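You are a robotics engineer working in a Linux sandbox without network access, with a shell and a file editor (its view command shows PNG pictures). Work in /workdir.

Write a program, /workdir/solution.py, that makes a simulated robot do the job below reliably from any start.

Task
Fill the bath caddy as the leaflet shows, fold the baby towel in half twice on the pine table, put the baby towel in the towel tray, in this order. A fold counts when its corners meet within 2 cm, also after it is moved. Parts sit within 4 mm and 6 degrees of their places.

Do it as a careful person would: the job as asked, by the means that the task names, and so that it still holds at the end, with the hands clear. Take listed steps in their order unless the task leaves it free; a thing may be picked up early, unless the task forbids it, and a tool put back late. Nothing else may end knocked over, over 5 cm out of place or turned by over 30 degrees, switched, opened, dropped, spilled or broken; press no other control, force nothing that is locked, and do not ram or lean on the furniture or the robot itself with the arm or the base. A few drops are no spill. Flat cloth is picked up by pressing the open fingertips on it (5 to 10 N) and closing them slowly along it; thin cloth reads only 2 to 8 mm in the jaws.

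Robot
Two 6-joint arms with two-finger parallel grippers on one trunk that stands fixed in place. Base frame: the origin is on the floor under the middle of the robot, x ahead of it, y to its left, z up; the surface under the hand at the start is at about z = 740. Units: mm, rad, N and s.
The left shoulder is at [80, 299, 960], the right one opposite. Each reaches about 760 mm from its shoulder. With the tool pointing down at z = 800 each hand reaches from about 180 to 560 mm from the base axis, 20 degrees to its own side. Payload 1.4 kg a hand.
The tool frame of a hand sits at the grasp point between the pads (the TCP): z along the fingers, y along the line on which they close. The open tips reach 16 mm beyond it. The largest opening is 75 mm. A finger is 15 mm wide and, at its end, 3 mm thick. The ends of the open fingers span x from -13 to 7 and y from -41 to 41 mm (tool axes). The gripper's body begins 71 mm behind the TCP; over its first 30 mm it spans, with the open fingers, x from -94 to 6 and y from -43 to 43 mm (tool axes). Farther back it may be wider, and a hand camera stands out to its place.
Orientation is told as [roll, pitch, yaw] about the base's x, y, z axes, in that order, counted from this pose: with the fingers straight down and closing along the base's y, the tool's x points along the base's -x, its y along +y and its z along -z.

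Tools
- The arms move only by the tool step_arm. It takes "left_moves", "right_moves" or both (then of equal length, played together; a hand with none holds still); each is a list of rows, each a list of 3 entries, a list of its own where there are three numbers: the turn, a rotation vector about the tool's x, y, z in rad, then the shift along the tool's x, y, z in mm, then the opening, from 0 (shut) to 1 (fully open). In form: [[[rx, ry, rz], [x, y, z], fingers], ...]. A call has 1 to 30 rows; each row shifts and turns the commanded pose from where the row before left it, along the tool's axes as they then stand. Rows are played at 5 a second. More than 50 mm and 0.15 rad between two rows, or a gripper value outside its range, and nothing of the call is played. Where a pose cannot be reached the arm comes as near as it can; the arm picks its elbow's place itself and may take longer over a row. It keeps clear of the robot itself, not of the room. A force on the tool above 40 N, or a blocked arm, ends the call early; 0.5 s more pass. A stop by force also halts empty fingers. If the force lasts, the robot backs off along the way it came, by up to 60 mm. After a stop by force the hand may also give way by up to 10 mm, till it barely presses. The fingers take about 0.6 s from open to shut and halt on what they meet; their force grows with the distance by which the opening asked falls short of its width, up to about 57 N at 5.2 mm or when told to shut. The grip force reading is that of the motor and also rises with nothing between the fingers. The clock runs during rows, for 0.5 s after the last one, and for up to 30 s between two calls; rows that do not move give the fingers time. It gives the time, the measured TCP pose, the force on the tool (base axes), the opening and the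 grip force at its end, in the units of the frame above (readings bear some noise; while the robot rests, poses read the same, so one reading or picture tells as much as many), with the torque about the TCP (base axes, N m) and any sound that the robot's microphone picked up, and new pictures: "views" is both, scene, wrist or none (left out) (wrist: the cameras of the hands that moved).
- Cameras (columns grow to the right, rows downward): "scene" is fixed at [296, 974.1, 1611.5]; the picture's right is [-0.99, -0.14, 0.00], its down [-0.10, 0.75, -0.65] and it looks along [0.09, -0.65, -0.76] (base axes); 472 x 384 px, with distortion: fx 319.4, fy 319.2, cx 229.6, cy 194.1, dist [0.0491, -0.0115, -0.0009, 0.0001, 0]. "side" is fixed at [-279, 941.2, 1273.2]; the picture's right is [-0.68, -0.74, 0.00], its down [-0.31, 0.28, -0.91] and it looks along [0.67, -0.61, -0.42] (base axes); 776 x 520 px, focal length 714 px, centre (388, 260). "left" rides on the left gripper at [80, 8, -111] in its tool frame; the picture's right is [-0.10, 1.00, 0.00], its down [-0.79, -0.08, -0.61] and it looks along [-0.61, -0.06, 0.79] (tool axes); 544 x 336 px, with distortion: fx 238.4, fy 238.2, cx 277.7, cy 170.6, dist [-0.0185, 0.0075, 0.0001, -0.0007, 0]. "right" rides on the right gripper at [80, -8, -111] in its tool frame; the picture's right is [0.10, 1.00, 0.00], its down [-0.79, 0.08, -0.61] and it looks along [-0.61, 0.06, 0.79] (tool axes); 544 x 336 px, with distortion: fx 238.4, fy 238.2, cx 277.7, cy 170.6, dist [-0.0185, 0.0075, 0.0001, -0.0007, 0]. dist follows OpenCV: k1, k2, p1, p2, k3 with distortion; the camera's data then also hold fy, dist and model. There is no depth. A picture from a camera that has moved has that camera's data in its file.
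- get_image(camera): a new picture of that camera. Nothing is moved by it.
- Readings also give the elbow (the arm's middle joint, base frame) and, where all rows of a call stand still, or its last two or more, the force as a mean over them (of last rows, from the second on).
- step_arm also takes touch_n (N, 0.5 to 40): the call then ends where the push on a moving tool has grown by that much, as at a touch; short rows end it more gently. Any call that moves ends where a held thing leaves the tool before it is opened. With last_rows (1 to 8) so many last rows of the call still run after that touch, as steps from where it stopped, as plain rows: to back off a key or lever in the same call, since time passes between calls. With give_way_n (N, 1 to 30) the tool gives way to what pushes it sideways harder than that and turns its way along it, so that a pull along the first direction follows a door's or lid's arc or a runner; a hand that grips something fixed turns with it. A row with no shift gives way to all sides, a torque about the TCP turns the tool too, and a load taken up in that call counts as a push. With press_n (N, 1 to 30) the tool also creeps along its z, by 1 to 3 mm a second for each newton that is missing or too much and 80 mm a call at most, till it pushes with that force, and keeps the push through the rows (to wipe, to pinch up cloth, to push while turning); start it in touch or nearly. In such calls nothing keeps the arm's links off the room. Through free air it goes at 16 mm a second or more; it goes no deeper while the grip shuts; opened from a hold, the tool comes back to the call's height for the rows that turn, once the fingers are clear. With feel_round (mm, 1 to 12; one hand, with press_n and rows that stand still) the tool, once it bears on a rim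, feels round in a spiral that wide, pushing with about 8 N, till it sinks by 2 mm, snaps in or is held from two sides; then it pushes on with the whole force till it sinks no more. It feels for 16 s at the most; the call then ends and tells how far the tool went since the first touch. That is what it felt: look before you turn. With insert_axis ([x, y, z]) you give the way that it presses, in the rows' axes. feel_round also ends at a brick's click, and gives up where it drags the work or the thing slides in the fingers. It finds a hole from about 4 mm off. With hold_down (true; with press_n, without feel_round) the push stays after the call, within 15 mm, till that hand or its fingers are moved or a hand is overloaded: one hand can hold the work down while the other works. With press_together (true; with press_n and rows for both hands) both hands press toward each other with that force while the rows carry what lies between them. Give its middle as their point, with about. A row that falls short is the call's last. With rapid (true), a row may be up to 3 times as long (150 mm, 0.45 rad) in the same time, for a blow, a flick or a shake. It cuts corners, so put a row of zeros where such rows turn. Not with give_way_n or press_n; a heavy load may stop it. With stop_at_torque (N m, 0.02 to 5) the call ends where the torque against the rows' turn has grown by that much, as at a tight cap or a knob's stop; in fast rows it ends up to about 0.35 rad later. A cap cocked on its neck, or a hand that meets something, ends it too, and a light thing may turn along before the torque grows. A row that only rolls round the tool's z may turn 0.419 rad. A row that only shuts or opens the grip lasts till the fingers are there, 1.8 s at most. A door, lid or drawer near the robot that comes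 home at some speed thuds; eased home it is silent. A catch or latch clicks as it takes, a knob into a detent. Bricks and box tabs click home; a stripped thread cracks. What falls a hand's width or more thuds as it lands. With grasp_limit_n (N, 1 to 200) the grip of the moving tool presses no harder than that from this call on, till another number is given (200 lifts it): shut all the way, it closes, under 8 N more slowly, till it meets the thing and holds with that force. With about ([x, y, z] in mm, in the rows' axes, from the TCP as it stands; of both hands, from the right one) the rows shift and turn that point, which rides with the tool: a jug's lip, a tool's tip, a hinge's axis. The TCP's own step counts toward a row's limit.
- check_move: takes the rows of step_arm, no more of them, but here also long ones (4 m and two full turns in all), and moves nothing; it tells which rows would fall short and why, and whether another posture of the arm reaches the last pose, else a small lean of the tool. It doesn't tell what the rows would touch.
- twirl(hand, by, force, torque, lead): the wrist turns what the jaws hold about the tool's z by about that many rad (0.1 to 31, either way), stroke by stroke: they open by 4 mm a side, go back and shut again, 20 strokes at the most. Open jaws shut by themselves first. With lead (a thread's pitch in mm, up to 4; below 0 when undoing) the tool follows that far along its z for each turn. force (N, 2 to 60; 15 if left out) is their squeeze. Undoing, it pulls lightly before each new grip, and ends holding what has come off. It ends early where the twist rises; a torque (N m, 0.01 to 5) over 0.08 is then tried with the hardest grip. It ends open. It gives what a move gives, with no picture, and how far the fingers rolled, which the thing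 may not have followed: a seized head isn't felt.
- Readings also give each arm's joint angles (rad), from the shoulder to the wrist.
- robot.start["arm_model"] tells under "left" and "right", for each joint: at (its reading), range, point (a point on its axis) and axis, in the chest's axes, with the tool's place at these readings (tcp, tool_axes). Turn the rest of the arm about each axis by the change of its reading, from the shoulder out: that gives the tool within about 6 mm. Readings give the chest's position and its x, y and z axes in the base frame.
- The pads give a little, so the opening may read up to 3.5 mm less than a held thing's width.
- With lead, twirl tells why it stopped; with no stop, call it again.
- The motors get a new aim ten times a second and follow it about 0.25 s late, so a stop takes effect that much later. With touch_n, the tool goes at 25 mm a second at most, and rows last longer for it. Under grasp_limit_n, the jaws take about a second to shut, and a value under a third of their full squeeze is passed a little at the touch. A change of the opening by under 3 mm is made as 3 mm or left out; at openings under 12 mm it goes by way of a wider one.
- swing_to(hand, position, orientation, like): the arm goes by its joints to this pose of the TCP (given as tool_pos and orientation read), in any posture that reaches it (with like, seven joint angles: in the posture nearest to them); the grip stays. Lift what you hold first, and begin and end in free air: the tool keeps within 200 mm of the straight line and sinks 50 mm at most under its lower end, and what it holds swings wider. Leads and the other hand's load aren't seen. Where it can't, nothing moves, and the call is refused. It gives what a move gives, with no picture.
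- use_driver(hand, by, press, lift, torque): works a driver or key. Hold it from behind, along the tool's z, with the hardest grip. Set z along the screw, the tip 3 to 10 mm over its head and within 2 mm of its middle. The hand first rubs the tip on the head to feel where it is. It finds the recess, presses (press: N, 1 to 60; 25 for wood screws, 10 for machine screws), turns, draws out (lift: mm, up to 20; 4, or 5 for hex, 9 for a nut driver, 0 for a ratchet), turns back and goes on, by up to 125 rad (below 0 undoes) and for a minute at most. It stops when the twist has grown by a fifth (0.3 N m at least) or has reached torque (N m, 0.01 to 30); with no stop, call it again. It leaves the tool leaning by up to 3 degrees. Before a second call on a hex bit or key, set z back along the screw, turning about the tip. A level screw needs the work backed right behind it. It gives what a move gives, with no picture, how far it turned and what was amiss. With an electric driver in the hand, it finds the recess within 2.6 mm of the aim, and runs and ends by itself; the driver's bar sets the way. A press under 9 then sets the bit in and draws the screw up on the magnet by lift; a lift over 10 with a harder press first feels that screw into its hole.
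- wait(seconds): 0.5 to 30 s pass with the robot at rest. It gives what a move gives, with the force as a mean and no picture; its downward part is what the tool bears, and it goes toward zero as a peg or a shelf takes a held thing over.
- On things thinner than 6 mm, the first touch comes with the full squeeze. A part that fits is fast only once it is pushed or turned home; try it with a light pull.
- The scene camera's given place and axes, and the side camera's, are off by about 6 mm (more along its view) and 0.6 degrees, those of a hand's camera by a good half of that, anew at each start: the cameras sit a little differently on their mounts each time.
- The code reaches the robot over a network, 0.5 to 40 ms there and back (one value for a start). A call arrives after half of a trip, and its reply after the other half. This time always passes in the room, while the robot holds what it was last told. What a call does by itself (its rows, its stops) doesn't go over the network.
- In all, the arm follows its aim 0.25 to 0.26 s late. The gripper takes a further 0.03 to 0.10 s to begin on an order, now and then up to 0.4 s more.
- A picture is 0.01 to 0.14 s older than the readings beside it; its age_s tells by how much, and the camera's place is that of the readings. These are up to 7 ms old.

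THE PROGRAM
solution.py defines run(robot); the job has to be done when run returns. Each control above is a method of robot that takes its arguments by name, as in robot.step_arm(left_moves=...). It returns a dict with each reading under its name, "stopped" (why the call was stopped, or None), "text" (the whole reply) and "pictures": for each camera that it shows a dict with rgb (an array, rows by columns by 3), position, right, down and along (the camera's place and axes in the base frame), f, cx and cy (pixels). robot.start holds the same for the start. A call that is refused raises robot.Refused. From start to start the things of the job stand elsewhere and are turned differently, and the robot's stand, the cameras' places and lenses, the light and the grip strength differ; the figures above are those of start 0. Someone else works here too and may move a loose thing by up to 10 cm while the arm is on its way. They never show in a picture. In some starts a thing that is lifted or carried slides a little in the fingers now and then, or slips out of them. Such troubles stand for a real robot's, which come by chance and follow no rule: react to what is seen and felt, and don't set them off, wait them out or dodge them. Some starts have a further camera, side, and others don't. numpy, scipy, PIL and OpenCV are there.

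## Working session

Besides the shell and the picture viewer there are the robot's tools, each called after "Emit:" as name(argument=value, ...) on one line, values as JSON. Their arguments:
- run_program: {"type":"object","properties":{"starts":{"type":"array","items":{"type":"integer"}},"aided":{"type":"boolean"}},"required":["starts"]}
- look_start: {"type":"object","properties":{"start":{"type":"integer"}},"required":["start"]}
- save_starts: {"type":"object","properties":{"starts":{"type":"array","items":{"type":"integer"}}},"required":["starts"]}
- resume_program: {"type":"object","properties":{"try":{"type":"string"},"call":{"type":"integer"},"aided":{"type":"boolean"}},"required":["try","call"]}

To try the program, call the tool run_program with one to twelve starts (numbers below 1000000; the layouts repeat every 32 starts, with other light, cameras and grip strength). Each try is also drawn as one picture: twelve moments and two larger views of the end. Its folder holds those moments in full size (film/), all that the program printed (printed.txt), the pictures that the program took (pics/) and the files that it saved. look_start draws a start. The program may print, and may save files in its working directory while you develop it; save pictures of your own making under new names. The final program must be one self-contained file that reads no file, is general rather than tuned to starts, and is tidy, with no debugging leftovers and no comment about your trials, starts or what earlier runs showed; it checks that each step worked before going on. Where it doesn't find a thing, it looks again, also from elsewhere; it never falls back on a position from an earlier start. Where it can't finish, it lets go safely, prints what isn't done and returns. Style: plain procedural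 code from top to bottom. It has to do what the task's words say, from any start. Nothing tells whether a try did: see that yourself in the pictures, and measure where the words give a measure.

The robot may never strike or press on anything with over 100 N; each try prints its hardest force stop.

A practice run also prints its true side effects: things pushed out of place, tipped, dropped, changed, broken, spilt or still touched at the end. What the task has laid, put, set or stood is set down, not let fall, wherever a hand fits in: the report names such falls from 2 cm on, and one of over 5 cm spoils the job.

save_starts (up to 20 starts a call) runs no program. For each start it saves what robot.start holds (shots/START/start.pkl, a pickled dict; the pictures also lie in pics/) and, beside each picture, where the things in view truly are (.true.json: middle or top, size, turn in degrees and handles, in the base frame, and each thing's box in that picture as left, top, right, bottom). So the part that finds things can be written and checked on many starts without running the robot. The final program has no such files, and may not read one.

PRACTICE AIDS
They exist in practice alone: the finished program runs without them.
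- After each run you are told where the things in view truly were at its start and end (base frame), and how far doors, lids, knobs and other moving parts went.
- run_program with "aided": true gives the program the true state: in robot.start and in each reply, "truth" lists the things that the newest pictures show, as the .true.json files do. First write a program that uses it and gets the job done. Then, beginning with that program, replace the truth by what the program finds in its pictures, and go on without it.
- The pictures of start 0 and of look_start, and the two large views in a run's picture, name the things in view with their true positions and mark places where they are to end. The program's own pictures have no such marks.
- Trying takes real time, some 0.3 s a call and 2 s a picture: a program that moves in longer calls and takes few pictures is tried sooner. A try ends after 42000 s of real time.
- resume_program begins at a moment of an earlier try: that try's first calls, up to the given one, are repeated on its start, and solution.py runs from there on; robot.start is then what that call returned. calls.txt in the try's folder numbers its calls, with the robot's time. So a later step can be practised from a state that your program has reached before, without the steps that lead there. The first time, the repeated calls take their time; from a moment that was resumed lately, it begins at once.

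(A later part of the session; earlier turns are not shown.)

```bash
cd /workdir && cat src/p0_head.py src/p1_arm.py
```

```text
"""Fill the bath caddy, fold the baby towel twice and lay it in the towel tray.

Both arms are first calibrated on the caddy with their hand cameras. After that every
thing is measured in a picture just before it is gripped, in the hand, and in its place.
Units are mm and rad, in the base frame.
"""
from types import SimpleNamespace as Record

import cv2
import numpy as np
from scipy.optimize import least_squares
from scipy.spatial.transform import Rotation

TABLE = 740.0
UP = np.array([0.0, 0.0, 1.0])


class Trouble(Exception):
    """A step did not work out; the text says why."""


# ---------------------------------------------------------------- kinematics

DOWNWARD = np.diag([-1.0, 1.0, -1.0])
WRIST_TO_TCP = np.array([44.0, 0.0, 166.3])
FOREARM = np.hypot(60.0, 245.0)
JOINT_LOW = np.array([-1.9, -1.535, 0.035, -1.535, -1.535, -2.059])
JOINT_HIGH = np.array([1.9, 2.059, 3.054, 1.535, 1.535, 2.059])


def rot_x(a):
    c, s = np.cos(a), np.sin(a)
    return np.array([[1, 0, 0], [0, c, -s], [0, s, c]])


def rot_y(a):
    c, s = np.cos(a), np.sin(a)
    return np.array([[c, 0, s], [0, 1, 0], [-s, 0, c]])


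def rot_z(a):
    c, s = np.cos(a), np.sin(a)
    return np.array([[c, -s, 0], [s, c, 0], [0, 0, 1]])


def rot(vector):
    return cv2.Rodrigues(np.array(vector, float))[0]


def rot_vector(R):
    return Rotation.from_matrix(R).as_rotvec()


def wrap(a, period=2 * np.pi):
    return (a + period / 2) % period - period / 2


def yaw_of(R):
    return np.arctan2(R[1, 0], R[0, 0])


def tool_axes(yaw, lean=0.0):
    """Fingers closing level, across the direction yaw, with their tips leaning toward it."""
    return rot_z(yaw) @ rot_y(-lean) @ DOWNWARD


def shoulder(arm):
    return np.array([60.0, 300.0 * arm.side, 960.0]) + arm.shift


def heading(arm, point):
    return np.arctan2(point[1] - 300.0 * arm.side, point[0] - 60.0)


def chain(arm, q):
    """The tool's pose, and a point on and the direction of each joint's axis."""
    base = rot_z(q[0])
    upper = base @ rot_y(q[1])
    fore = upper @ rot_y(q[2])
    hand = fore @ rot_y(q[3])
    R = hand @ rot_x(q[4]) @ rot_z(q[5])
    points = shoulder(arm) + np.cumsum(
        [np.zeros(3), base[:, 0] * 20, upper[:, 2] * 264, fore @ [-60, 0, 245], hand[:, 2] * 74, np.zeros(3)], 0)
    axes = np.array([UP, base[:, 1], base[:, 1], base[:, 1], hand[:, 0], R[:, 2]])
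    return points[5] + R @ WRIST_TO_TCP, R, points, axes


def forward(arm, q):
    return chain(arm, q)[:2]


def inverse(arm, p, R):
    """Joint angles for a tool pose, or None beyond the arm's length."""
    w = p - R @ WRIST_TO_TCP - shoulder(arm)
    turn = np.arctan2(w[1], w[0])
    M = rot_z(-turn) @ R
    pitch = np.arctan2(M[0, 2], M[2, 2]) % (2 * np.pi)
    N = rot_y(-pitch) @ M
    u, v = np.hypot(w[0], w[1]) - 20 - 74 * np.sin(pitch), w[2] - 74 * np.cos(pitch)
    c = (u * u + v * v - 264 ** 2 - FOREARM ** 2) / (2 * 264 * FOREARM)
    if abs(c) > 1:
        return None
    bend = np.arccos(c)
    q1 = np.arctan2(u, v) - np.arctan2(FOREARM * np.sin(bend), 264 + FOREARM * np.cos(bend))
    q2 = bend + np.arctan2(60, 245)
    return np.array([turn, q1, q2, pitch - q1 - q2, np.arctan2(-N[1, 2], N[2, 2]), np.arctan2(-N[0, 1], N[0, 0])])


def motors_for(arm, p, R):
    """Motor angles that bring the calibrated tool to a pose, or None."""
    q = inverse(arm, np.asarray(p, float), R)
    return None if q is None else q - arm.offsets


def slack(q):
    """How far a posture is from the ends of the joints and from the stretched elbow."""
    if q is None:
        return -1.0
    return min((q - JOINT_LOW).min(), (JOINT_HIGH - q).min(), (q[2] - 0.42) / 2)


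def reaches(arm, p, R, margin=0.04):
    return slack(motors_for(arm, p, R)) > margin


# -------------------------------------------------------------------- motion
# A joint sticks until its command leads it by a certain angle. That lead is added
# to the commands, and trimmed from the readings wherever the arm stops in free air.

GEAR_PLAY = np.array([0.35, 0.06, 0.025, 0.06, 0.1, 0.12])
PLAY_ENDS = np.array([0.008, 0.04, 0.03, 0.03, 0.03, 0.03])
RUN_IN = np.array([0.005, 0.008, 0.008, 0.008, 0.008, 0.008])
ROW_UNITS = np.repeat([np.radians(0.01), 0.1], 3)


def read_pose(reply, hand):
    R = Rotation.from_euler("xyz", reply[hand + "_orientation"]).as_matrix() @ DOWNWARD
    return np.array(reply[hand + "_tool_pos"], float), R


def take_readings(arm, reply):
    p, R = read_pose(reply, arm.hand)
    q = inverse(arm, p + arm.shift, R)
    arm.q = arm.q if q is None else q
    arm.width = reply[arm.hand + "_gripper_width"]


def new_arm(robot, hand):
    arm = Record(robot=robot, hand=hand, side=1 if hand == "left" else -1, grip=1.0, q=None,
                 offsets=np.zeros(6), shift=np.zeros(3), trim=np.zeros((2, 6)), remainder=np.zeros(6))
    take_readings(arm, robot.start)
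    arm.command = arm.q.copy()
    p, R = read_pose(robot.start, hand)
    view = view_of(robot.start["pictures"][hand])
    arm.mount = arm.given_mount = (R.T @ (view.p - p), R.T @ view.R)
    return arm


def gear_angles(arm):
    """The motor angles less the play that the motors' pull takes up."""
    return arm.q - GEAR_PLAY * np.clip(arm.command - arm.q, -PLAY_ENDS, PLAY_ENDS)


def tool_pose(arm):
    return forward(arm, gear_angles(arm) + arm.offsets)


def leads(arm, q):
    """The leads at which the joints begin to turn backward (row 0) and forward (row 1)."""
    reach = np.linalg.norm((chain(arm, q)[2][4] - shoulder(arm))[:2])
    band = np.array([6.5, 6 + 0.048 * reach, 16.5, 18, 16, 13]) * 1e-3
    middle = np.array([0, -4, 0, -1, 0, 0]) * 1e-3
    return np.array([middle - band, middle + band]) + arm.trim


def row_between(arm, a, b, grip):
    """The row from one joint command to another; what its rounding loses is carried over."""
    (pa, Ra), (pb, Rb) = forward(arm, a), forward(arm, b)
    wanted = np.r_[rot_vector(Ra.T @ Rb), Ra.T @ (pb - pa)] + arm.remainder
    row = np.round(wanted / ROW_UNITS) * ROW_UNITS
    arm.remainder = wanted - row
    return [row[:3].tolist(), row[3:].tolist(), float(grip)]


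def regain_command(arm, reply):
    """After a stop the command is unknown: set it to the pose that the arm has."""
    arm.command, arm.remainder = arm.q.copy(), np.zeros(6)
    try:
        take_readings(arm, arm.robot.swing_to(hand=arm.hand, position=reply[arm.hand + "_tool_pos"], like=reply[arm.hand + "_joint angles"],
                                              orientation=reply[arm.hand + "_orientation"]))
    except arm.robot.Refused:
        pass


def play(tracks, **options):
    """Send joint commands. A track is (arm, commands, openings); all are equally long."""
    arms = [track[0] for track in tracks]
    rows, sent = [], [[arm.command for arm in arms]]
    for k in range(len(tracks[0][1])):
        starts, goals = sent[-1], [np.clip(track[1][k], JOINT_LOW + 0.002, JOINT_HIGH - 0.002) for track in tracks]
        parts = 1
        for arm, a, b in zip(arms, starts, goals):
            (pa, Ra), (pb, Rb) = forward(arm, a), forward(arm, b)
            parts = max(parts, int(np.linalg.norm(pb - pa) / 44) + 1, int(np.linalg.norm(rot_vector(Ra.T @ Rb)) / 0.13) + 1)
        for n in range(parts):
            sent.append([a + (b - a) * (n + 1) / parts for a, b in zip(starts, goals)])
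            rows.append([row_between(arm, a, b, track[2][k]) for arm, a, b, track in zip(arms, sent[-2], sent[-1], tracks)])
    for first in range(0, len(rows), 30):
        last = min(first + 30, len(rows))
        reply = arms[0].robot.step_arm(**{arm.hand + "_moves": [row[i] for row in rows[first:last]]
                                          for i, arm in enumerate(arms)}, **options)
        for i, arm in enumerate(arms):
            take_readings(arm, reply)
            arm.command, arm.grip = sent[last][i], rows[last - 1][i][2]
        if reply["stopped"]:
            for arm in arms:
                regain_command(arm, reply)
            raise Trouble(str(reply["stopped"]))
    return reply


def with_leads(arm, postures):
    """Commands that make the joints follow a list of postures, and each joint's last run in one direction."""
    lead, at, run, commands = arm.command - arm.q, arm.q.copy(), np.zeros(6), []
    for q in postures:
        step = np.where(np.abs(q - at) > 0.0012, q - at, 0)
        backward, onward = leads(arm, q)
        lead = np.where(step > 0, onward, np.where(step < 0, backward, lead))
        run = np.where(run * step < 0, step, run + step)
        at = at + step
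        commands.append(at + lead)
    return commands, run


def follow(*tracks, rest=1, learn=0.25, **options):
    """Run (arm, postures) tracks together and come to rest; learn is 0 where the tool may touch something."""
    plans = [(arm, *with_leads(arm, postures)) for arm, postures in tracks]
    reply = play([(arm, commands + commands[-1:] * rest, [arm.grip] * (len(commands) + rest))
                  for arm, commands, _ in plans], **options)
    for (arm, postures), (_, _, run) in zip(tracks, plans):
        for j in np.flatnonzero(np.abs(run) > 0.003):
            arm.trim[int(run[j] > 0), j] += learn * np.clip(postures[-1][j] - arm.q[j], -0.02, 0.02)
        arm.trim = arm.trim.clip(-0.03, 0.03)
    return reply


def line(arm, start, end, step, about=np.zeros(3), count=None):
    """Postures on the straight way between two tool poses; about is the tool's point that goes straight."""
    (pa, Ra), (pb, Rb) = start, end
    a, b = pa + Ra @ about, np.asarray(pb, float) + Rb @ about
    turn = rot_vector(Ra.T @ Rb)
    count = count or int(max(np.linalg.norm(b - a) / step, np.linalg.norm(turn) / (step * 0.004))) + 1
    postures = []
    for k in range(1, count + 1):
        R = Ra @ rot(turn * k / count)
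        postures.append(motors_for(arm, a + (b - a) * k / count - R @ about, R))
    if min(slack(q) for q in postures) < -0.03:
        raise Trouble("a pose is out of reach")
    return postures


def run_in(arm, p, R, back, rows=4):
    """Postures that come to a pose from p + back so that every joint ends turning one known way."""
    goal, start = motors_for(arm, p, R), motors_for(arm, p + back, R)
    if goal is None or start is None:
        raise Trouble("a pose is out of reach")
    way = np.where(np.abs(goal - start) > 0.002, np.sign(goal - start), np.where(goal >= arm.q, 1, -1))
    span = way * np.maximum(np.abs(goal - start), RUN_IN)
    return [goal - span * k / rows for k in (rows, *range(rows, -1, -1))]


def move(arm, p, R, back=None, within=2.0, tries=4, step=30.0, about=np.zeros(3)):
    """Go straight to a pose. With back, arrive from that offset, again and again till the tool's
    point about is within so many mm. Gives the error left."""
    p = np.asarray(p, float)
    if back is None:
        follow((arm, line(arm, tool_pose(arm), (p, R), step, about)))
    for attempt in range(0 if back is None else tries):
        way = line(arm, tool_pose(arm), (p + back, R), step, about)[:-1]
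        follow((arm, way + run_in(arm, p, R, back)), learn=0.6)
        if np.linalg.norm(miss(arm, p, R, about)) < within:
            break
    return miss(arm, p, R, about)


def miss(arm, p, R, about=np.zeros(3)):
    """The way from where the tool's point about is to where a pose puts it."""
    at, axes = tool_pose(arm)
    return p - at + (R - axes) @ about


def joint_line(start, goal, step=0.09):
    count = int(np.abs(goal - start).max() / step) + 1
    return [start + (goal - start) * (k + 1) / count for k in range(count)]


def swing(arm, goal):
    """Go by the joints to a posture."""
    follow((arm, joint_line(arm.q, goal)), rest=3, learn=0.15)


def set_fingers(arm, opening, rows=1, **options):
    """Go to an opening in mm, evenly over so many rows."""
    grips = np.linspace(min(arm.grip, max(arm.width, opening) / 75), opening / 75, rows + 1)[1:].clip(0, 1)
    return play([(arm, [arm.command] * (rows + 1), [*grips, grips[-1]])], **options)
```

```bash
cd /workdir && cat src/p2_cam.py
```

```text
# ------------------------------------------------------------------- cameras

def view_of(picture):
    u, _, vt = np.linalg.svd(np.array([picture["right"], picture["down"], picture["along"]], float).T)
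    return Record(rgb=np.ascontiguousarray(picture["rgb"]), p=np.array(picture["position"], float), R=u @ vt,
                  focal=np.array([picture["f"], picture.get("fy", picture["f"])], float),
                  centre=np.array([picture["cx"], picture["cy"]], float),
                  dist=np.array(picture.get("dist", np.zeros(5)), float),
                  hidden=np.zeros(picture["rgb"].shape[:2], bool))


def project(view, points, pose=None):
    """Pixels of points; those behind or far beside the camera land far outside the picture."""
    p, R = pose or (view.p, view.R)
    local = (np.reshape(points, (-1, 3)) - p) @ R
    depth = np.maximum(local[:, 2], 1.0)
    x, y = local[:, 0] / depth, local[:, 1] / depth
    k1, k2, p1, p2 = view.dist[:4]
    r2 = np.minimum(x * x + y * y, 2.5)
    k = 1 + k1 * r2 + k2 * r2 * r2
    xy = np.c_[x * (k + 2 * p1 * y.clip(-2, 2) + 2 * p2 * x.clip(-2, 2)) + p2 * r2,
               y * (k + 2 * p1 * y.clip(-2, 2) + 2 * p2 * x.clip(-2, 2)) + p1 * r2]
    return xy.clip(-30, 30) * view.focal + view.centre


def on_level(view, pixels, z):
    """Where the rays through pixels meet the height z."""
    K = np.array([[view.focal[0], 0, view.centre[0]], [0, view.focal[1], view.centre[1]], [0, 0, 1]])
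    xy = cv2.undistortPoints(np.reshape(pixels, (-1, 1, 2)).astype(float), K, view.dist)[:, 0]
    rays = np.c_[xy, np.ones(len(xy))] @ view.R.T
    return view.p + rays * ((z - view.p[2]) / np.minimum(rays[:, 2], -0.02))[:, None]


def sample(image, pixels):
    """Values of a float image between its pixels."""
    grid = np.reshape(pixels, (len(pixels), -1, 2)).astype(np.float32)
    values = cv2.remap(image, grid[..., 0], grid[..., 1], cv2.INTER_LINEAR, borderMode=cv2.BORDER_REPLICATE)
    return values.reshape(np.shape(pixels)[:-1] + image.shape[2:])


def in_sight(view, pixels, border=3):
    height, width = view.hidden.shape
    col, row = np.moveaxis(np.asarray(pixels), -1, 0)
    inside = (col >= border) & (col < width - border) & (row >= border) & (row < height - border)
    return inside & ~view.hidden[row.clip(0, height - 1).astype(int), col.clip(0, width - 1).astype(int)]


def from_above(view, image, centre, size, z, scale):
    """The image as a map of the level z (rows along y, columns along x), and where that is in sight."""
    x, y = np.meshgrid(*(centre[k] + (np.arange(int(size[k] / scale)) - (int(size[k] / scale) - 1) / 2) * scale for k in (0, 1)))
    pixels = project(view, np.stack([x, y, np.full_like(x, z)], -1)).reshape(*x.shape, 2)
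    return sample(image, pixels), in_sight(view, pixels, 1)


def gripper_mask(rgb):
    """The pixels of the black gripper, which reaches into the picture from below."""
    soft = cv2.GaussianBlur(rgb, (5, 5), 0).astype(np.float32)
    light, spread = soft.max(2), soft.max(2) - soft.min(2)
    limit = 0.42 * np.percentile(light[:len(light) // 2], 70)
    dark = cv2.morphologyEx(((light < limit) & (spread < 0.45 * limit)).astype(np.uint8), cv2.MORPH_OPEN, np.ones((3, 3)))
    labels = cv2.connectedComponents(dark)[1]
    counts = np.bincount(labels[-30:, labels.shape[1] // 3:-labels.shape[1] // 3].ravel(), minlength=2)
    return cv2.dilate((labels == counts[1:].argmax() + 1).astype(np.uint8), np.ones((7, 7))) > 0


def look(arm):
    """A new picture of the hand's camera, with its calibrated pose."""
    take_readings(arm, arm.robot.wait(seconds=0.5))
    view = view_of(arm.robot.get_image(camera=arm.hand)["pictures"][arm.hand])
    view.angles, view.tool = gear_angles(arm), tool_pose(arm)
    view.p, view.R = view.tool[0] + view.tool[1] @ arm.mount[0], view.tool[1] @ arm.mount[1]
    view.hidden = gripper_mask(view.rgb)
    return view


def shifted(pose, change):
    """A pose moved by change: a shift, and a turn in mrad about its own origin."""
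    return pose[0] + change[:3], rot(np.multiply(change[3:6], 1e-3)) @ pose[1]


def robust_step(J, residuals, scale, prior, prior_offset, worth=1.0):
    """The Gauss-Newton step under a Cauchy loss, and its information matrix."""
    step = np.zeros(J.shape[1])
    for _ in range(6):
        weights = worth / (1 + ((residuals + J @ step) / scale) ** 2) / scale ** 2
        information = J.T @ (J * weights[:, None])
        step = -np.linalg.solve(information + prior, J.T @ (weights * residuals) + prior @ prior_offset)
    return step, information


def strongest(profiles, offsets):
    """The place and height of each profile's peak; the height is 0 where it lies at an end."""
    best = profiles.argmax(1)
    k, i = best.clip(1, len(offsets) - 2), np.arange(len(best))
    a, b, c = profiles[i, k - 1], profiles[i, k], profiles[i, k + 1]
    place = offsets[k] + (offsets[1] - offsets[0]) * np.clip((a - c) / (2 * (a - 2 * b + c) - 1e-6), -1, 1)
    return place, np.where(best == k, b, 0)


# ----------------------------------------------------------------- the caddy
# Its frame: the middle of its foot, x toward the small holes, y toward the bottles' row.

CADDY_HOLES = [(-101, 40, 21), (-45, 40, 19.5), (11, 40, 18), (67, 40, 16), (116, 37, 7.25), (116, -35, 8.25)]


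def caddy_edges():
    """Points on the caddy's upper edges, the way to their bright side, and the walls that must face away."""
    points, bright, wall = [], [], []
    for x, y, radius in CADDY_HOLES:
        for a in np.linspace(0, 2 * np.pi, 24 if radius > 10 else 14, endpoint=False):
            points.append([x + radius * np.cos(a), y + radius * np.sin(a), 40])
            bright.append([np.cos(a), np.sin(a), 0])
            wall.append(0)
    for a, b, z, toward, low in [((-133, 71), (133, 71), 40, (0, -1), 0), ((133, -71), (133, 71), 40, (-1, 0), 0),
                                 ((-133, 9), (-133, 71), 40, (1, 0), 0), ((99, -71), (133, -71), 40, (0, 1), 0),
                                 ((-123, 9), (91, 9), 40, (0, 1), 0), ((99, -71), (99, 9), 40, (1, 0), 0),
                                 ((-133, -70.5), (91, -70.5), 33, (0, 1), 1), ((-132.7, -70), (-132.7, -3), 33, (1, 0), 1)]:
        for t in np.linspace(0.06, 0.94, int(np.hypot(*np.subtract(a, b)) / 6.5)):
            points.append([*np.add(np.multiply(a, 1 - t), np.multiply(b, t)), z])
            bright.append([*toward, 0])
            wall.append(low)
    return np.array(points, float), np.array(bright, float), np.array(wall, bool)


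CADDY_EDGES = caddy_edges()


def fit_caddy(view, pose, spread, searches):
    """Fit the caddy's edges from a guess of its pose, whose six errors are about spread (mm, mrad).
    Gives the pose, the share of the edges in sight that agree, their number and the fit's information."""
    points, bright, low_wall = CADDY_EDGES
    image = cv2.GaussianBlur(view.rgb.min(2).astype(np.float32), (0, 0), 0.7)
    prior = np.diag(np.r_[1 / np.square(spread), 6.0])
    change = np.zeros(7)
    for search in searches:
        p, R = shifted(pose, change)
        world, toward = points @ R.T + p, bright @ R.T
        pixels = project(view, world)
        along = project(view, world + 0.2 * np.cross(toward, R[:, 2])) - pixels
        along /= np.linalg.norm(along, axis=1)[:, None] + 1e-9
        normal = np.c_[-along[:, 1], along[:, 0]]
        normal *= np.sign(((project(view, world + 0.2 * toward) - pixels) * normal).sum(1))[:, None]
        offsets = np.arange(-search - 1, search + 1.01, 0.25)
        spots = pixels[:, None] + offsets[:, None] * normal[:, None]
        profiles = sum(sample(image, spots + k * along[:, None]) for k in (-1, 0, 1)) / 3
        found, contrast = strongest(profiles[:, 8:] - profiles[:, :-8], offsets[4:-4])
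        seen = in_sight(view, pixels, 5) & (~low_wall | (((view.p - world) * toward).sum(1) > 0))
        good = seen & (contrast > 12)
        if good.sum() < 25:
            return pose, 0.0, 0, np.zeros((6, 6))
        columns = [((project(view, points[good] @ Rk.T + pk) - pixels[good]) * normal[good]).sum(1) / 0.05
                   for pk, Rk in (shifted(pose, change + 0.05 * e) for e in np.eye(7)[:6])]
        J = np.column_stack(columns + [np.ones(good.sum())])
        step, information = robust_step(J, change[6] - found[good], max(search / 4, 0.4), prior, change)
        residuals = change[6] - found[good] + J @ step
        change += step
    information = information[:6, :6] - np.outer(information[:6, 6], information[6, :6]) / (information[6, 6] + 6)
    agree = int((np.abs(residuals) < 0.7).sum())
    return shifted(pose, change), agree / seen.sum(), agree, information


def caddy_candidates(view, centre, size, yaws):
    """Poses at which a map of the picture looks like the caddy's top, best first."""
    white = cv2.GaussianBlur(view.rgb.min(2).astype(np.float32), (0, 0), 0.8)
    chart, seen = from_above(view, white, centre, size, TABLE + 40, 3.0)
    if seen.sum() < 2000:
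        return []
    chart = np.where(seen, np.maximum(chart, 0.8 * np.median(chart[seen])), np.median(chart[seen])).astype(np.float32)
    found = []
    for yaw in yaws:
        def corners(points):
            return np.int32((np.array(points) @ rot_z(yaw)[:2, :2].T / 3 + 55) * 16)
        template = np.zeros((111, 111), np.float32)
        cv2.fillPoly(template, [corners([(-133, 71), (133, 71), (133, -71), (-133, -71)])], 0.6, shift=4)
        cv2.fillPoly(template, [corners([(-133, 71), (133, 71), (133, -71), (99, -71), (99, 9), (-133, 9)])], 1, shift=4)
        for x, y, radius in CADDY_HOLES:
            cv2.circle(template, corners([(x, y)])[0].tolist(), int(radius * 16 / 3), 0, -1, shift=4)
        _, score, _, (col, row) = cv2.minMaxLoc(cv2.matchTemplate(chart, cv2.GaussianBlur(template, (0, 0), 1), cv2.TM_CCOEFF_NORMED))
        xy = centre[:2] + (np.array([col, row]) + 55 - (np.array(chart.shape[::-1]) - 1) / 2) * 3
        found.append((score, (np.r_[xy, TABLE], rot_z(yaw))))
    return [pose for score, pose in sorted(found, key=lambda item: -item[0]) if score > 0.3]


def search_caddy(view, centre, size, yaws, spread):
    """The best fit of the caddy within a part of the table, or None."""
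    fits = [fit_caddy(view, pose, spread, (12, 9, 6, 6, 4, 3, 2, 2)) for pose in caddy_candidates(view, centre, size, yaws)[:5]]
    fits = [fit for fit in fits if fit[1] > 0.6 and fit[2] > 110]
    return max(fits, key=lambda fit: fit[2]) if fits else None


# --------------------------------------------------------------- calibration

def solve_calibration(arm, shots, caddy, caddy_spread):
    """Set the joint offsets, the shoulder's shift and the camera's mount that best explain the
    caddy's fits in shots. Gives the caddy's pose."""
    arm.shift = np.zeros(3)
    working = [inverse(arm, shoulder(arm) + [x, 0, -150], tool_axes(0, 0.1)) for x in (300, 400)]

    def unpack(x):
        mount = (arm.given_mount[0] + x[9:12], rot(x[12:15] * 1e-3) @ arm.given_mount[1])
        return x[:6] * 1e-3, x[6:9], mount, shifted(caddy, [x[15], x[16], 0, 0, 0, x[17]])

    def residuals(x):
        offsets, shift, mount, (p, R) = unpack(x)
        out = [x[:6] / [15, 12, 15, 80, 50, 50], shift / 25, x[9:12] / 3.5, x[12:15] / 6.5, x[15:] / caddy_spread]
        out += [(forward(arm, q + offsets)[0] + shift - forward(arm, q)[0]) / 7 for q in working]
        for view, (seen_p, seen_R), weight in shots:
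            tool_p, tool_R = forward(arm, view.angles + offsets)
            turn = tool_R @ mount[1] @ view.R.T
            miss = tool_p + shift + tool_R @ mount[0] + turn @ (seen_p - view.p) - p
            out.append(weight @ np.r_[miss, 1e3 * rot_vector(turn @ seen_R @ R.T)])
        return np.concatenate(out)

    arm.offsets, arm.shift, arm.mount, caddy = unpack(least_squares(residuals, np.zeros(18), loss="soft_l1", f_scale=2.0).x)
    return caddy


def calibration_postures(arm, caddy, count):
    """Postures, as unlike each other as can be, from which the hand's camera sees the caddy."""
    random, found = np.random.default_rng(0), []
    nearest = max(230, np.linalg.norm((caddy[0] - shoulder(arm))[:2]) - 400)
    for _ in range(3000):
        turn = heading(arm, caddy[0])
        R = rot_z(turn) @ rot_y(-random.uniform(-0.1, 0.9)) @ rot_x(random.uniform(-0.35, 0.35)) @ tool_axes(random.uniform(-1.3, 1.3))
        p = caddy[0] + 30 * UP - R @ (random.uniform(nearest, nearest + 180) * np.array([-0.3, 0, 0.95]) + arm.mount[0])
        q = motors_for(arm, p, R)
        camera = p + R @ arm.mount[0]
        if (slack(q) > 0.08 and 1.2 < q[2] < 2.3 and min(p[2], camera[2] - 20) > 925 and 230 < p[0] < caddy[0][0] + 30
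                and camera[0] > 190 and (p[1] > 150 if arm.side > 0 else p[1] < 260)):
            found.append(q)
    chosen = [arm.q]
    while found and len(chosen) <= count:
        gaps = np.linalg.norm((np.array(found)[:, None] - chosen) * [2, 1.5, 1, 1, 1.5, 0.6], axis=2).min(1)
        chosen.append(found.pop(gaps.argmax()))
    ordered = [chosen.pop(0)]
    while chosen:
        ordered.append(chosen.pop(int(np.argmin([np.abs(q - ordered[-1]).max() for q in chosen]))))
    return ordered[1:]


def calibrate(arm, caddy, caddy_spread, count):
    """Calibrate the arm from several pictures of the caddy. Gives the caddy's pose."""
    shots, guess = [], caddy
    for q in calibration_postures(arm, caddy, count + 4):
        swing(arm, q)
        view = look(arm)
        fit = fit_caddy(view, guess, [10, 10, 10, 30, 30, 30], (10, 6, 4, 2, 2)) if len(shots) > 1 else None
        if fit is None or fit[1] < 0.7 or fit[2] < 110:
            fit = search_caddy(view, guess[0], (560, 560), yaw_of(guess[1]) + np.radians([-8, -4, 0, 4, 8]), [30, 30, 25, 90, 90, 90])
        if fit is not None:
            doubt = np.linalg.inv(fit[3] + 1e-6 * np.eye(6)) + np.diag(np.square([0.5, 0.5, 0.4, 1.5, 1.5, 1.5]))
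            shots.append((view, fit[0], np.linalg.cholesky(np.linalg.inv(doubt)).T))
            guess = solve_calibration(arm, shots, caddy, caddy_spread)
        if len(shots) == count:
            break
    if len(shots) < 3:
        raise Trouble("the " + arm.hand + " hand's camera did not see the caddy well enough")
    return guess


def find_caddy(arm):
    """Look for the caddy from above, from one place after another."""
    for x, y in [(400, 350), (450, 250), (450, 480), (330, 350), (500, 350)]:
        swing(arm, motors_for(arm, [x, y, 1000], tool_axes(0, 0.1 + max(x - 420, 0) * 0.003)))
        fit = search_caddy(look(arm), np.array([500, y]), (760, 860), np.radians(np.arange(0, 360, 6)), [30, 30, 25, 90, 90, 90])
        if fit is not None:
            return np.r_[fit[0][0][:2], TABLE], rot_z(yaw_of(fit[0][1]))
    raise Trouble("the caddy was not found")
```

```bash
cd /workdir && cat src/p3_see.py src/p4_things.py
```

```text
# ------------------------------------------------------------ seeing things
# A thing is a list of convex parts, each with its corner points and its colours.

WOOD = np.float32([0.8, 0.675, 0.49])
HUES = {"yellow": (49, 9, 0.62), "orange": (21, 9, 0.66), "red": (0, 9, 0.52), "pink": (341, 11, 0.34),
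        "lilac": (272, 28, 0.16), "blue": (216, 11, 0.42), "sky": (196, 14, 0.25), "teal": (176, 16, 0.45),
        "green": (108, 24, 0.42), "beech": (32, 7, 0.47), "pine": (35, 9, 0.24)}


def ramp(values, middle, width):
    return np.clip((values - middle) / width + 0.5, 0, 1)


def balance(view):
    """Give the view its picture with the light and the colour cast taken out, judged by the table's wood."""
    soft = cv2.GaussianBlur(view.rgb.astype(np.float32), (0, 0), 0.6) / 255
    hue, saturation, value = cv2.split(cv2.cvtColor(soft, cv2.COLOR_RGB2HSV))
    wood = (hue > 22) & (hue < 48) & (saturation > 0.25) & (saturation < 0.62) & (value > 0.25) & ~view.hidden
    wood &= value > 0.8 * np.percentile(value[wood], 60) if wood.sum() > 500 else False
    view.image = soft * (WOOD / np.median(soft[wood], 0) if wood.any() else 1)
    view.hsv, view.maps = cv2.split(cv2.cvtColor(view.image, cv2.COLOR_RGB2HSV)), {}
    return view


def colour_map(view, colours):
    """How much each pixel has the first of some colours; the others count half."""
    if colours not in view.maps:
        hue, saturation, value = view.hsv
        if " " in colours:
            first, other = colours.split(" ", 1)
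            chart = np.maximum(colour_map(view, first), 0.5 * colour_map(view, other))
        elif colours == "white":
            chart = ramp(-saturation, -0.2, 0.1) * ramp(value, 0.42, 0.15)
        else:
            middle, width, least = HUES[colours]
            chart = ramp(-np.abs(wrap(hue - middle, 360)), -width, 6) * ramp(saturation, least, 0.12) * ramp(value, 0.14, 0.08)
        view.maps[colours] = chart.astype(np.float32)
    return view.maps[colours]


def turned(*rings, sides=28):
    """The corner points of a turned shape with these (height, radius) rings."""
    angles = np.linspace(0, 2 * np.pi, sides, endpoint=False)
    return np.array([[r * np.cos(a), r * np.sin(a), z] for z, r in rings for a in angles]) * [1.003, 1.003, 1]


def oval(centre, radii):
    angles = np.linspace(-np.pi / 2, np.pi / 2, 11)
    return turned(*zip(np.sin(angles), np.cos(angles)), sides=20) * 1.005 * np.array(radii) + centre


def block(length, width, *rings):
    """The corner points of a box with these (height, corner radius, inset) rings."""
    return np.array([[np.sign(np.cos(a)) * (length / 2 - r) + (r - inset) * np.cos(a),
                      np.sign(np.sin(a)) * (width / 2 - r) + (r - inset) * np.sin(a), z]
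                     for z, r, inset in rings
                     for a in (np.arange(4)[:, None] * np.pi / 2 + np.linspace(0.01, np.pi / 2 - 0.01, 5)).ravel()])


def placed(points, pose):
    return points @ pose[1].T + pose[0]


def hulls(view, parts, pose):
    """For each part, the corner points that bound it in the picture, and their pixels."""
    found = []
    for points, _ in parts:
        local = (placed(points, pose) - view.p) @ view.R
        order = cv2.convexHull(np.float32(local[:, :2] / np.maximum(local[:, 2:], 1)), returnPoints=False)[:, 0]
        found.append((points[order], project(view, placed(points[order], pose))))
    return found


def silhouette(view, parts, pose, grow=0):
    mask = np.zeros(view.hidden.shape, np.uint8)
    for _, pixels in hulls(view, parts, pose):
        cv2.fillPoly(mask, [np.int32(pixels * 4)], 1, shift=2)
    return cv2.dilate(mask, np.ones((2 * grow + 1, 2 * grow + 1))) > 0


def outline(view, parts, pose):
    """For each part, points along the edges that it shows, their pixels and the way out of it."""
    rims = hulls(view, parts, pose)
    depths = [np.linalg.norm(placed(points.mean(0), pose) - view.p) for points, _ in parts]
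    edges = []
    for k, (points, pixels) in enumerate(rims):
        points, pixels = np.vstack([points, points[:1]]), np.vstack([pixels, pixels[:1]])
        run = np.r_[0, np.cumsum(np.linalg.norm(np.diff(pixels, axis=0), axis=1) + 1e-6)]
        at = np.linspace(0, run[-1], int(np.clip(run[-1] / 2.5, 12, 160)), endpoint=False)
        points, before, after = (np.column_stack([np.interp(at + lead, run, axis, period=run[-1]) for axis in points.T])
                                 for lead in (0, -0.7, 0.7))
        pixels = project(view, placed(points, pose))
        along = project(view, placed(after, pose)) - project(view, placed(before, pose))
        outward = along[:, ::-1] * [1, -1] / (np.linalg.norm(along, axis=1)[:, None] + 1e-9)
        keep = in_sight(view, pixels, 4)
        for j, (_, other) in enumerate(rims):
            if j != k and (depths[j] < depths[k] or parts[j][1] == parts[k][1]):
                keep &= np.array([cv2.pointPolygonTest(np.float32(other), spot, True) < -0.8 for spot in pixels.tolist()])
        edges.append((points[keep], pixels[keep], outward[keep]))
    return edges


def find_edges(view, colours, pixels, outward, search):
    """How far out from each pixel the picture shows the edge of a part, and how sure that is (0 to 1)."""
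    offsets = np.arange(-search - 3, search + 3.01, 0.5)
    spots = pixels[:, None] + offsets[:, None] * outward[:, None]
    along = outward[:, None, ::-1] * [1, -1]
    profiles = sum(sample(view.image, spots + k * along) for k in (-1, 0, 1)) / 3
    change = np.linalg.norm(profiles[:, 7:-3] - profiles[:, 3:-7], axis=2)
    colour = sample(colour_map(view, colours), spots)
    fitting = 0.15 + np.clip(colour[:, :-10] - colour[:, 10:], 0, 0.85)
    worth = np.minimum(change / 0.12, 1) * fitting
    peak = np.zeros(change.shape, bool)
    peak[:, 1:-1] = (change[:, 1:-1] >= change[:, :-2]) & (change[:, 1:-1] > change[:, 2:])
    k = (peak * worth * (1 + change) * (1 - 0.3 * np.abs(offsets[5:-5]) / search)).argmax(1).clip(1, change.shape[1] - 2)
    i = np.arange(len(k))
    a, b, c = change[i, k - 1], change[i, k], change[i, k + 1]
    return offsets[5 + k] + 0.25 * np.clip((a - c) / (a - 2 * b + c - 1e-6), -1, 1), (peak * worth)[i, k]


def freedom(pose, shifts, turns, frame=None):
    """The ways in which a pose may be wrong: so many mm along and mrad about the axes of a frame."""
    origin, axes = frame or (pose[0], np.eye(3))
    ways = [np.r_[axis * size, 0, 0, 0] for axis, size in zip(axes.T, shifts)]
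    return np.array(ways + [size * np.r_[np.cross(axis, pose[0] - origin) * 1e-3, axis] for axis, size in zip(axes.T, turns)]).T


def fit_outline(views, parts, pose, ways, searches=(8, 5, 3, 2, 2)):
    """Fit a thing's outline from a guess of its pose. Gives the pose, the share of the outline
    in sight that the pictures bear out, and the number of points in sight."""
    change = np.zeros(7)
    for search in searches:
        at = shifted(pose, ways @ change[:6])
        rows, gaps, weights = [], [], []
        for view in views:
            for (points, pixels, outward), (_, colours) in zip(outline(view, parts, at), parts):
                if len(points):
                    found, sure = find_edges(view, colours, pixels, outward, search)
                    rows.append(np.column_stack([((project(view, placed(points, shifted(at, 0.05 * e))) - pixels) * outward).sum(1) / 0.05
                                                 for e in np.eye(6)]) @ ways)
                    gaps.append(0.3 * change[6] - found)
                    weights.append(sure)
        if sum(map(len, gaps)) < 12:
            return pose, 0.0, 0
        gaps, weights = np.concatenate(gaps), np.concatenate(weights)
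        J = np.column_stack([np.vstack(rows), np.full(len(gaps), 0.3)])
        step = robust_step(J, gaps, max(search / 3.5, 0.55), np.eye(7), change, weights / 2)[0]
        change += step
    agree = (np.abs(gaps + J @ step) < 1.1) * np.minimum(weights / 0.4, 1)
    return shifted(pose, ways @ change[:6]), agree.mean(), len(agree)

# ------------------------------------------------------------------ the things
# Each has its frame at the middle of its foot. A solid is a rounded box: the x and y of
# its middle, its half length and width, its corner radius, its foot and its top. A grip
# is a point between the pads, the width there and the directions in which the jaws close.

FLOOR = 4.0
YAWS = 24
ANY_WAY, ACROSS_Y, ACROSS_X = range(YAWS), (0, YAWS // 2), (YAWS // 4, 3 * YAWS // 4)
ON_ITS_SIDE = [rot_x(np.pi / 2)]


def new_thing(name, place, parts, solids, grips, **traits):
    traits = dict(dict(alike=YAWS, rim=0.0, foot=0.0, depth=8.0, squeeze=15.0, fallen=ON_ITS_SIDE), **traits)
    return Record(name=name, place=np.array([*place, FLOOR]), parts=parts, solids=solids, grips=grips,
                  pose=None, placed=False, **traits)


def bottle(name, colours, x, r, h):
    body = turned((0, r - 1.5), (1.5, r), (h - 40, r), (h - 31, 0.73 * r + 2.7), (h - 23.5, 0.36 * r + 6.4), (h - 18, 9.7))
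    return new_thing(name, (x, 40), [(body, colours), (turned((h - 18, 12), (h - 2, 12), (h, 10)), "white")],
                     [(0, 0, r, r, r, 0, h - 32), (0, 0, *[r / 2 + 6.5] * 3, 0, h - 22), (0, 0, 12, 12, 12, 0, h)],
                     [((0, 0, h - 48), 2 * r, ANY_WAY), ((0, 0, h - 9), 24, ANY_WAY)], rim=40.0)


def divider(name, x):
    return new_thing(name, (x, -29), [(block(4, 74, (0, 0.3, 0), (46, 0.3, 0)), "teal")], [(0, 0, 2, 37, 0, 0, 46)],
                     [((0, 0, 37), 4, ACROSS_X)], alike=2, rim=40.0, foot=6.0, depth=7.0, squeeze=25.0, fallen=[rot_y(np.pi / 2)])


def leaflet_parts():
    """The things for the caddy, in the leaflet's order."""
    return [
        divider("first divider", -55), divider("second divider", 21),
        new_thing("soap", (-93, -29), [(block(52, 36, (0, 12, 1.5), (3, 12, 0.6), (12, 12, 0), (23, 12, 1.9)), "lilac")],
                  [(0, 0, 26, 18, 10, 0, 24)], [((0, 0, 17), 36, ACROSS_Y), ((0, 0, 20), 52, ACROSS_X)], alike=2, depth=11.0, squeeze=12.0),
        new_thing("cream jar", (-17, -29), [(turned((34, 22.7), (44, 22.7), (46, 20.5)), "red"), (turned((0, 22.2), (34, 22.2)), "white")],
                  [(0, 0, 23, 23, 23, 0, 47)], [((0, 0, 40), 46, ANY_WAY)], depth=10.0, fallen=[rot_x(np.pi / 2), rot_x(np.pi)]),
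        new_thing("duck", (59, -29), [(np.maximum(oval((0, 0, 13.7), (25.5, 18.7, 18.4)), [-99, -99, 0]), "yellow"), (oval((11, 0, 37), [12] * 3), "yellow"),
                                      (oval((-21.3, 0, 25.6), [5.6] * 3), "yellow"), (oval((25.3, 0, 34.8), (4.9, 5.8, 2.6)), "orange")],
                  [(0, 0, 26, 19, 19, 0, 27), (11, 0, 12, 12, 12, 0, 49)],
                  [((0, 0, 16), 37, ACROSS_Y), ((11, 0, 37), 24, [k for k in ANY_WAY if k % 12 not in (5, 6, 7)])],
                  alike=1, depth=10.0, squeeze=8.0, fallen=[rot_x(1.4), rot_x(-1.4)]),
        bottle("bath foam bottle", "yellow white", -101, 20, 125), bottle("shampoo bottle", "blue", -45, 18.5, 118),
        bottle("body milk bottle", "pink white", 11, 17, 108), bottle("massage oil bottle", "green", 67, 15, 98),
        new_thing("thermometer", (116, 37), [(turned((0, 6.25), (99, 6.25), (102.5, 5), (104, 3.5)), "orange")], [(0, 0, 6.5, 6.5, 6.5, 0, 104)],
                  [((0, 0, 60), 13, ANY_WAY), ((0, 0, 88), 13, ANY_WAY)], rim=40.0, foot=5.0, depth=10.0),
        new_thing("hairbrush", (116, -35), [(oval((8.5, 0, 106), (7.4, 13, 10.5)), "white"), (oval((0, 0, 104), (6.2, 15.7, 15.7)), "beech"),
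                                            (turned((0, 7.25), (80, 7.25), (88, 4.8)), "beech")],
                  [(0, 0, 7.5, 7.5, 7.5, 0, 88), (4, 0, 11, 15, 6, 88, 120)], [((3.5, 0, 104), 20, ACROSS_X)],
                  alike=1, rim=40.0, foot=5.0, depth=6.0, fallen=[rot_y(-np.pi / 2), rot_y(np.pi / 2)])]


CADDY_SOLIDS = [(0, 40, 133, 31, 0, 0, 40), (115, 0, 18, 71, 0, 0, 40), (0, -69, 133, 2, 0, 0, 33), (-131, 0, 2, 71, 0, 0, 33),
                (0, 0, 133, 71, 0, 0, FLOOR)] + [(x, y, 7, 3.5, 0, 0, 33) for x in (-55, 21) for y in (-63.5, 5.5)]
LEAFLET_SHEET = np.array([[x, y, z] for x, z in ((0, 0), (193, 265)) for y in (-210, 210)], float)


def is_upright(pose):
    return pose[1][2, 2] > 0.97


def probe_scores(views, probes, spots, turn):
    """How well points of known colours bear out each of some places, for a thing turned so."""
    total, count = np.zeros(len(spots)), np.full(len(spots), 0.4)
    for view in views:
        for points, colours in probes:
            pixels = project(view, spots[:, None] + points @ turn.T).reshape(len(spots), -1, 2)
            seen = in_sight(view, pixels) / (len(points) * len(probes))
            total += (sample(colour_map(view, colours), pixels) * seen).sum(1)
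            count += seen.sum(1)
    return total / count


def grid(centre, half_x, half_y, step):
    return centre + np.array([[x, y, 0] for x in np.arange(-half_x, half_x + 1, step) for y in np.arange(-half_y, half_y + 1, step)])


def colour_spots(views, thing, height):
    """Places on the table near which the pictures show a patch of the thing's colour, of about its size."""
    points, colours = thing.parts[0]
    size = np.sort(np.ptp(points, axis=0))[1:].prod()
    spots = []
    for view in views:
        patch = (colour_map(view, colours.split()[0]) > 0.5) & ~view.hidden
        _, _, stats, middles = cv2.connectedComponentsWithStats(cv2.morphologyEx(np.uint8(patch), cv2.MORPH_OPEN, np.ones((2, 2))))
        for area, spot in zip(stats[1:, 4], on_level(view, middles, TABLE + height)[1:]):
            share = area * (np.linalg.norm(spot - view.p) / view.focal[0]) ** 2 / size
            if area > 14 and 0.06 < share < 5 and 130 < spot[0] < 860 and -150 < spot[1] < 1000:
                spots.append((min(share, 1), spot))
    chosen = []
    for _, spot in sorted(spots, key=lambda item: -item[0]):
        if all(np.linalg.norm(spot - other) > 30 for other in chosen):
            chosen.append(spot)
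    return chosen[:12]


def search_thing(views, thing, tip):
    """The best fit of a thing anywhere on the table, standing (tip is no turn) or tipped over, or None."""
    standing = tip[2, 2] > 0.9
    lift = thing.foot if standing else -min((points @ tip.T)[:, 2].min() for points, _ in thing.parts)
    middle = tip @ thing.parts[0][0].mean(0)
    random = np.random.default_rng(0)
    probes = [(0.7 * points[random.choice(len(points), 16)] + 0.3 * points.mean(0), colours) for points, colours in thing.parts]
    yaws = np.arange(0, 2 * np.pi / (thing.alike if standing else 1) - 0.01, 2 * np.pi / YAWS)
    guesses = []
    for spot in colour_spots(views, thing, lift + middle[2]):
        options = []
        for turn in (rot_z(yaw) @ tip for yaw in yaws):
            spots = grid(np.r_[(spot - turn @ tip.T @ middle)[:2], TABLE + lift], *[24 if len(yaws) > 1 else 48] * 2, 4)
            scores = probe_scores(views, probes, spots, turn)
            options.append((scores.max(), (spots[scores.argmax()], turn)))
        guesses += sorted(options, key=lambda item: -item[0])[:3]
    tilt = 5 if standing else 150
    fits = [fit_outline(views, thing.parts, pose, freedom(pose, [10, 10, 1.5 if standing else 5], [tilt, tilt, 250]))
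            for score, pose in sorted(guesses, key=lambda item: -item[0])[:8] if score > 0.3]
    return max(fits, key=lambda fit: fit[1] * min(fit[2], 100), default=None)


def find_leaflet(views):
    """The pose of the leaflet's foot: white above it, wood before and beside it."""
    margin = [[0.73 * z, y, z] for z in (7, 14) for y in range(-200, 201, 25)] + [[0.73 * z, y, z] for z in (40, 80, 120) for y in (-203, 203)]
    wood = [[-9, y, 0] for y in range(-200, 201, 25)] + [[x, y, 0] for x in (0, 5, 10, 15) for y in (-222, 222)]
    probes = [(np.array(margin, float), "white"), (np.array(wood, float), "pine")]
    spots = grid(np.array([700, 400, TABLE]), 200, 300, 10)
    scores = [(probe_scores(views, probes, spots, rot_z(yaw)), yaw) for yaw in np.radians(np.arange(-36, 37, 3))]
    best, yaw = max(scores, key=lambda item: item[0].max())
    return (spots[best.argmax()], rot_z(yaw)), best.max()
```

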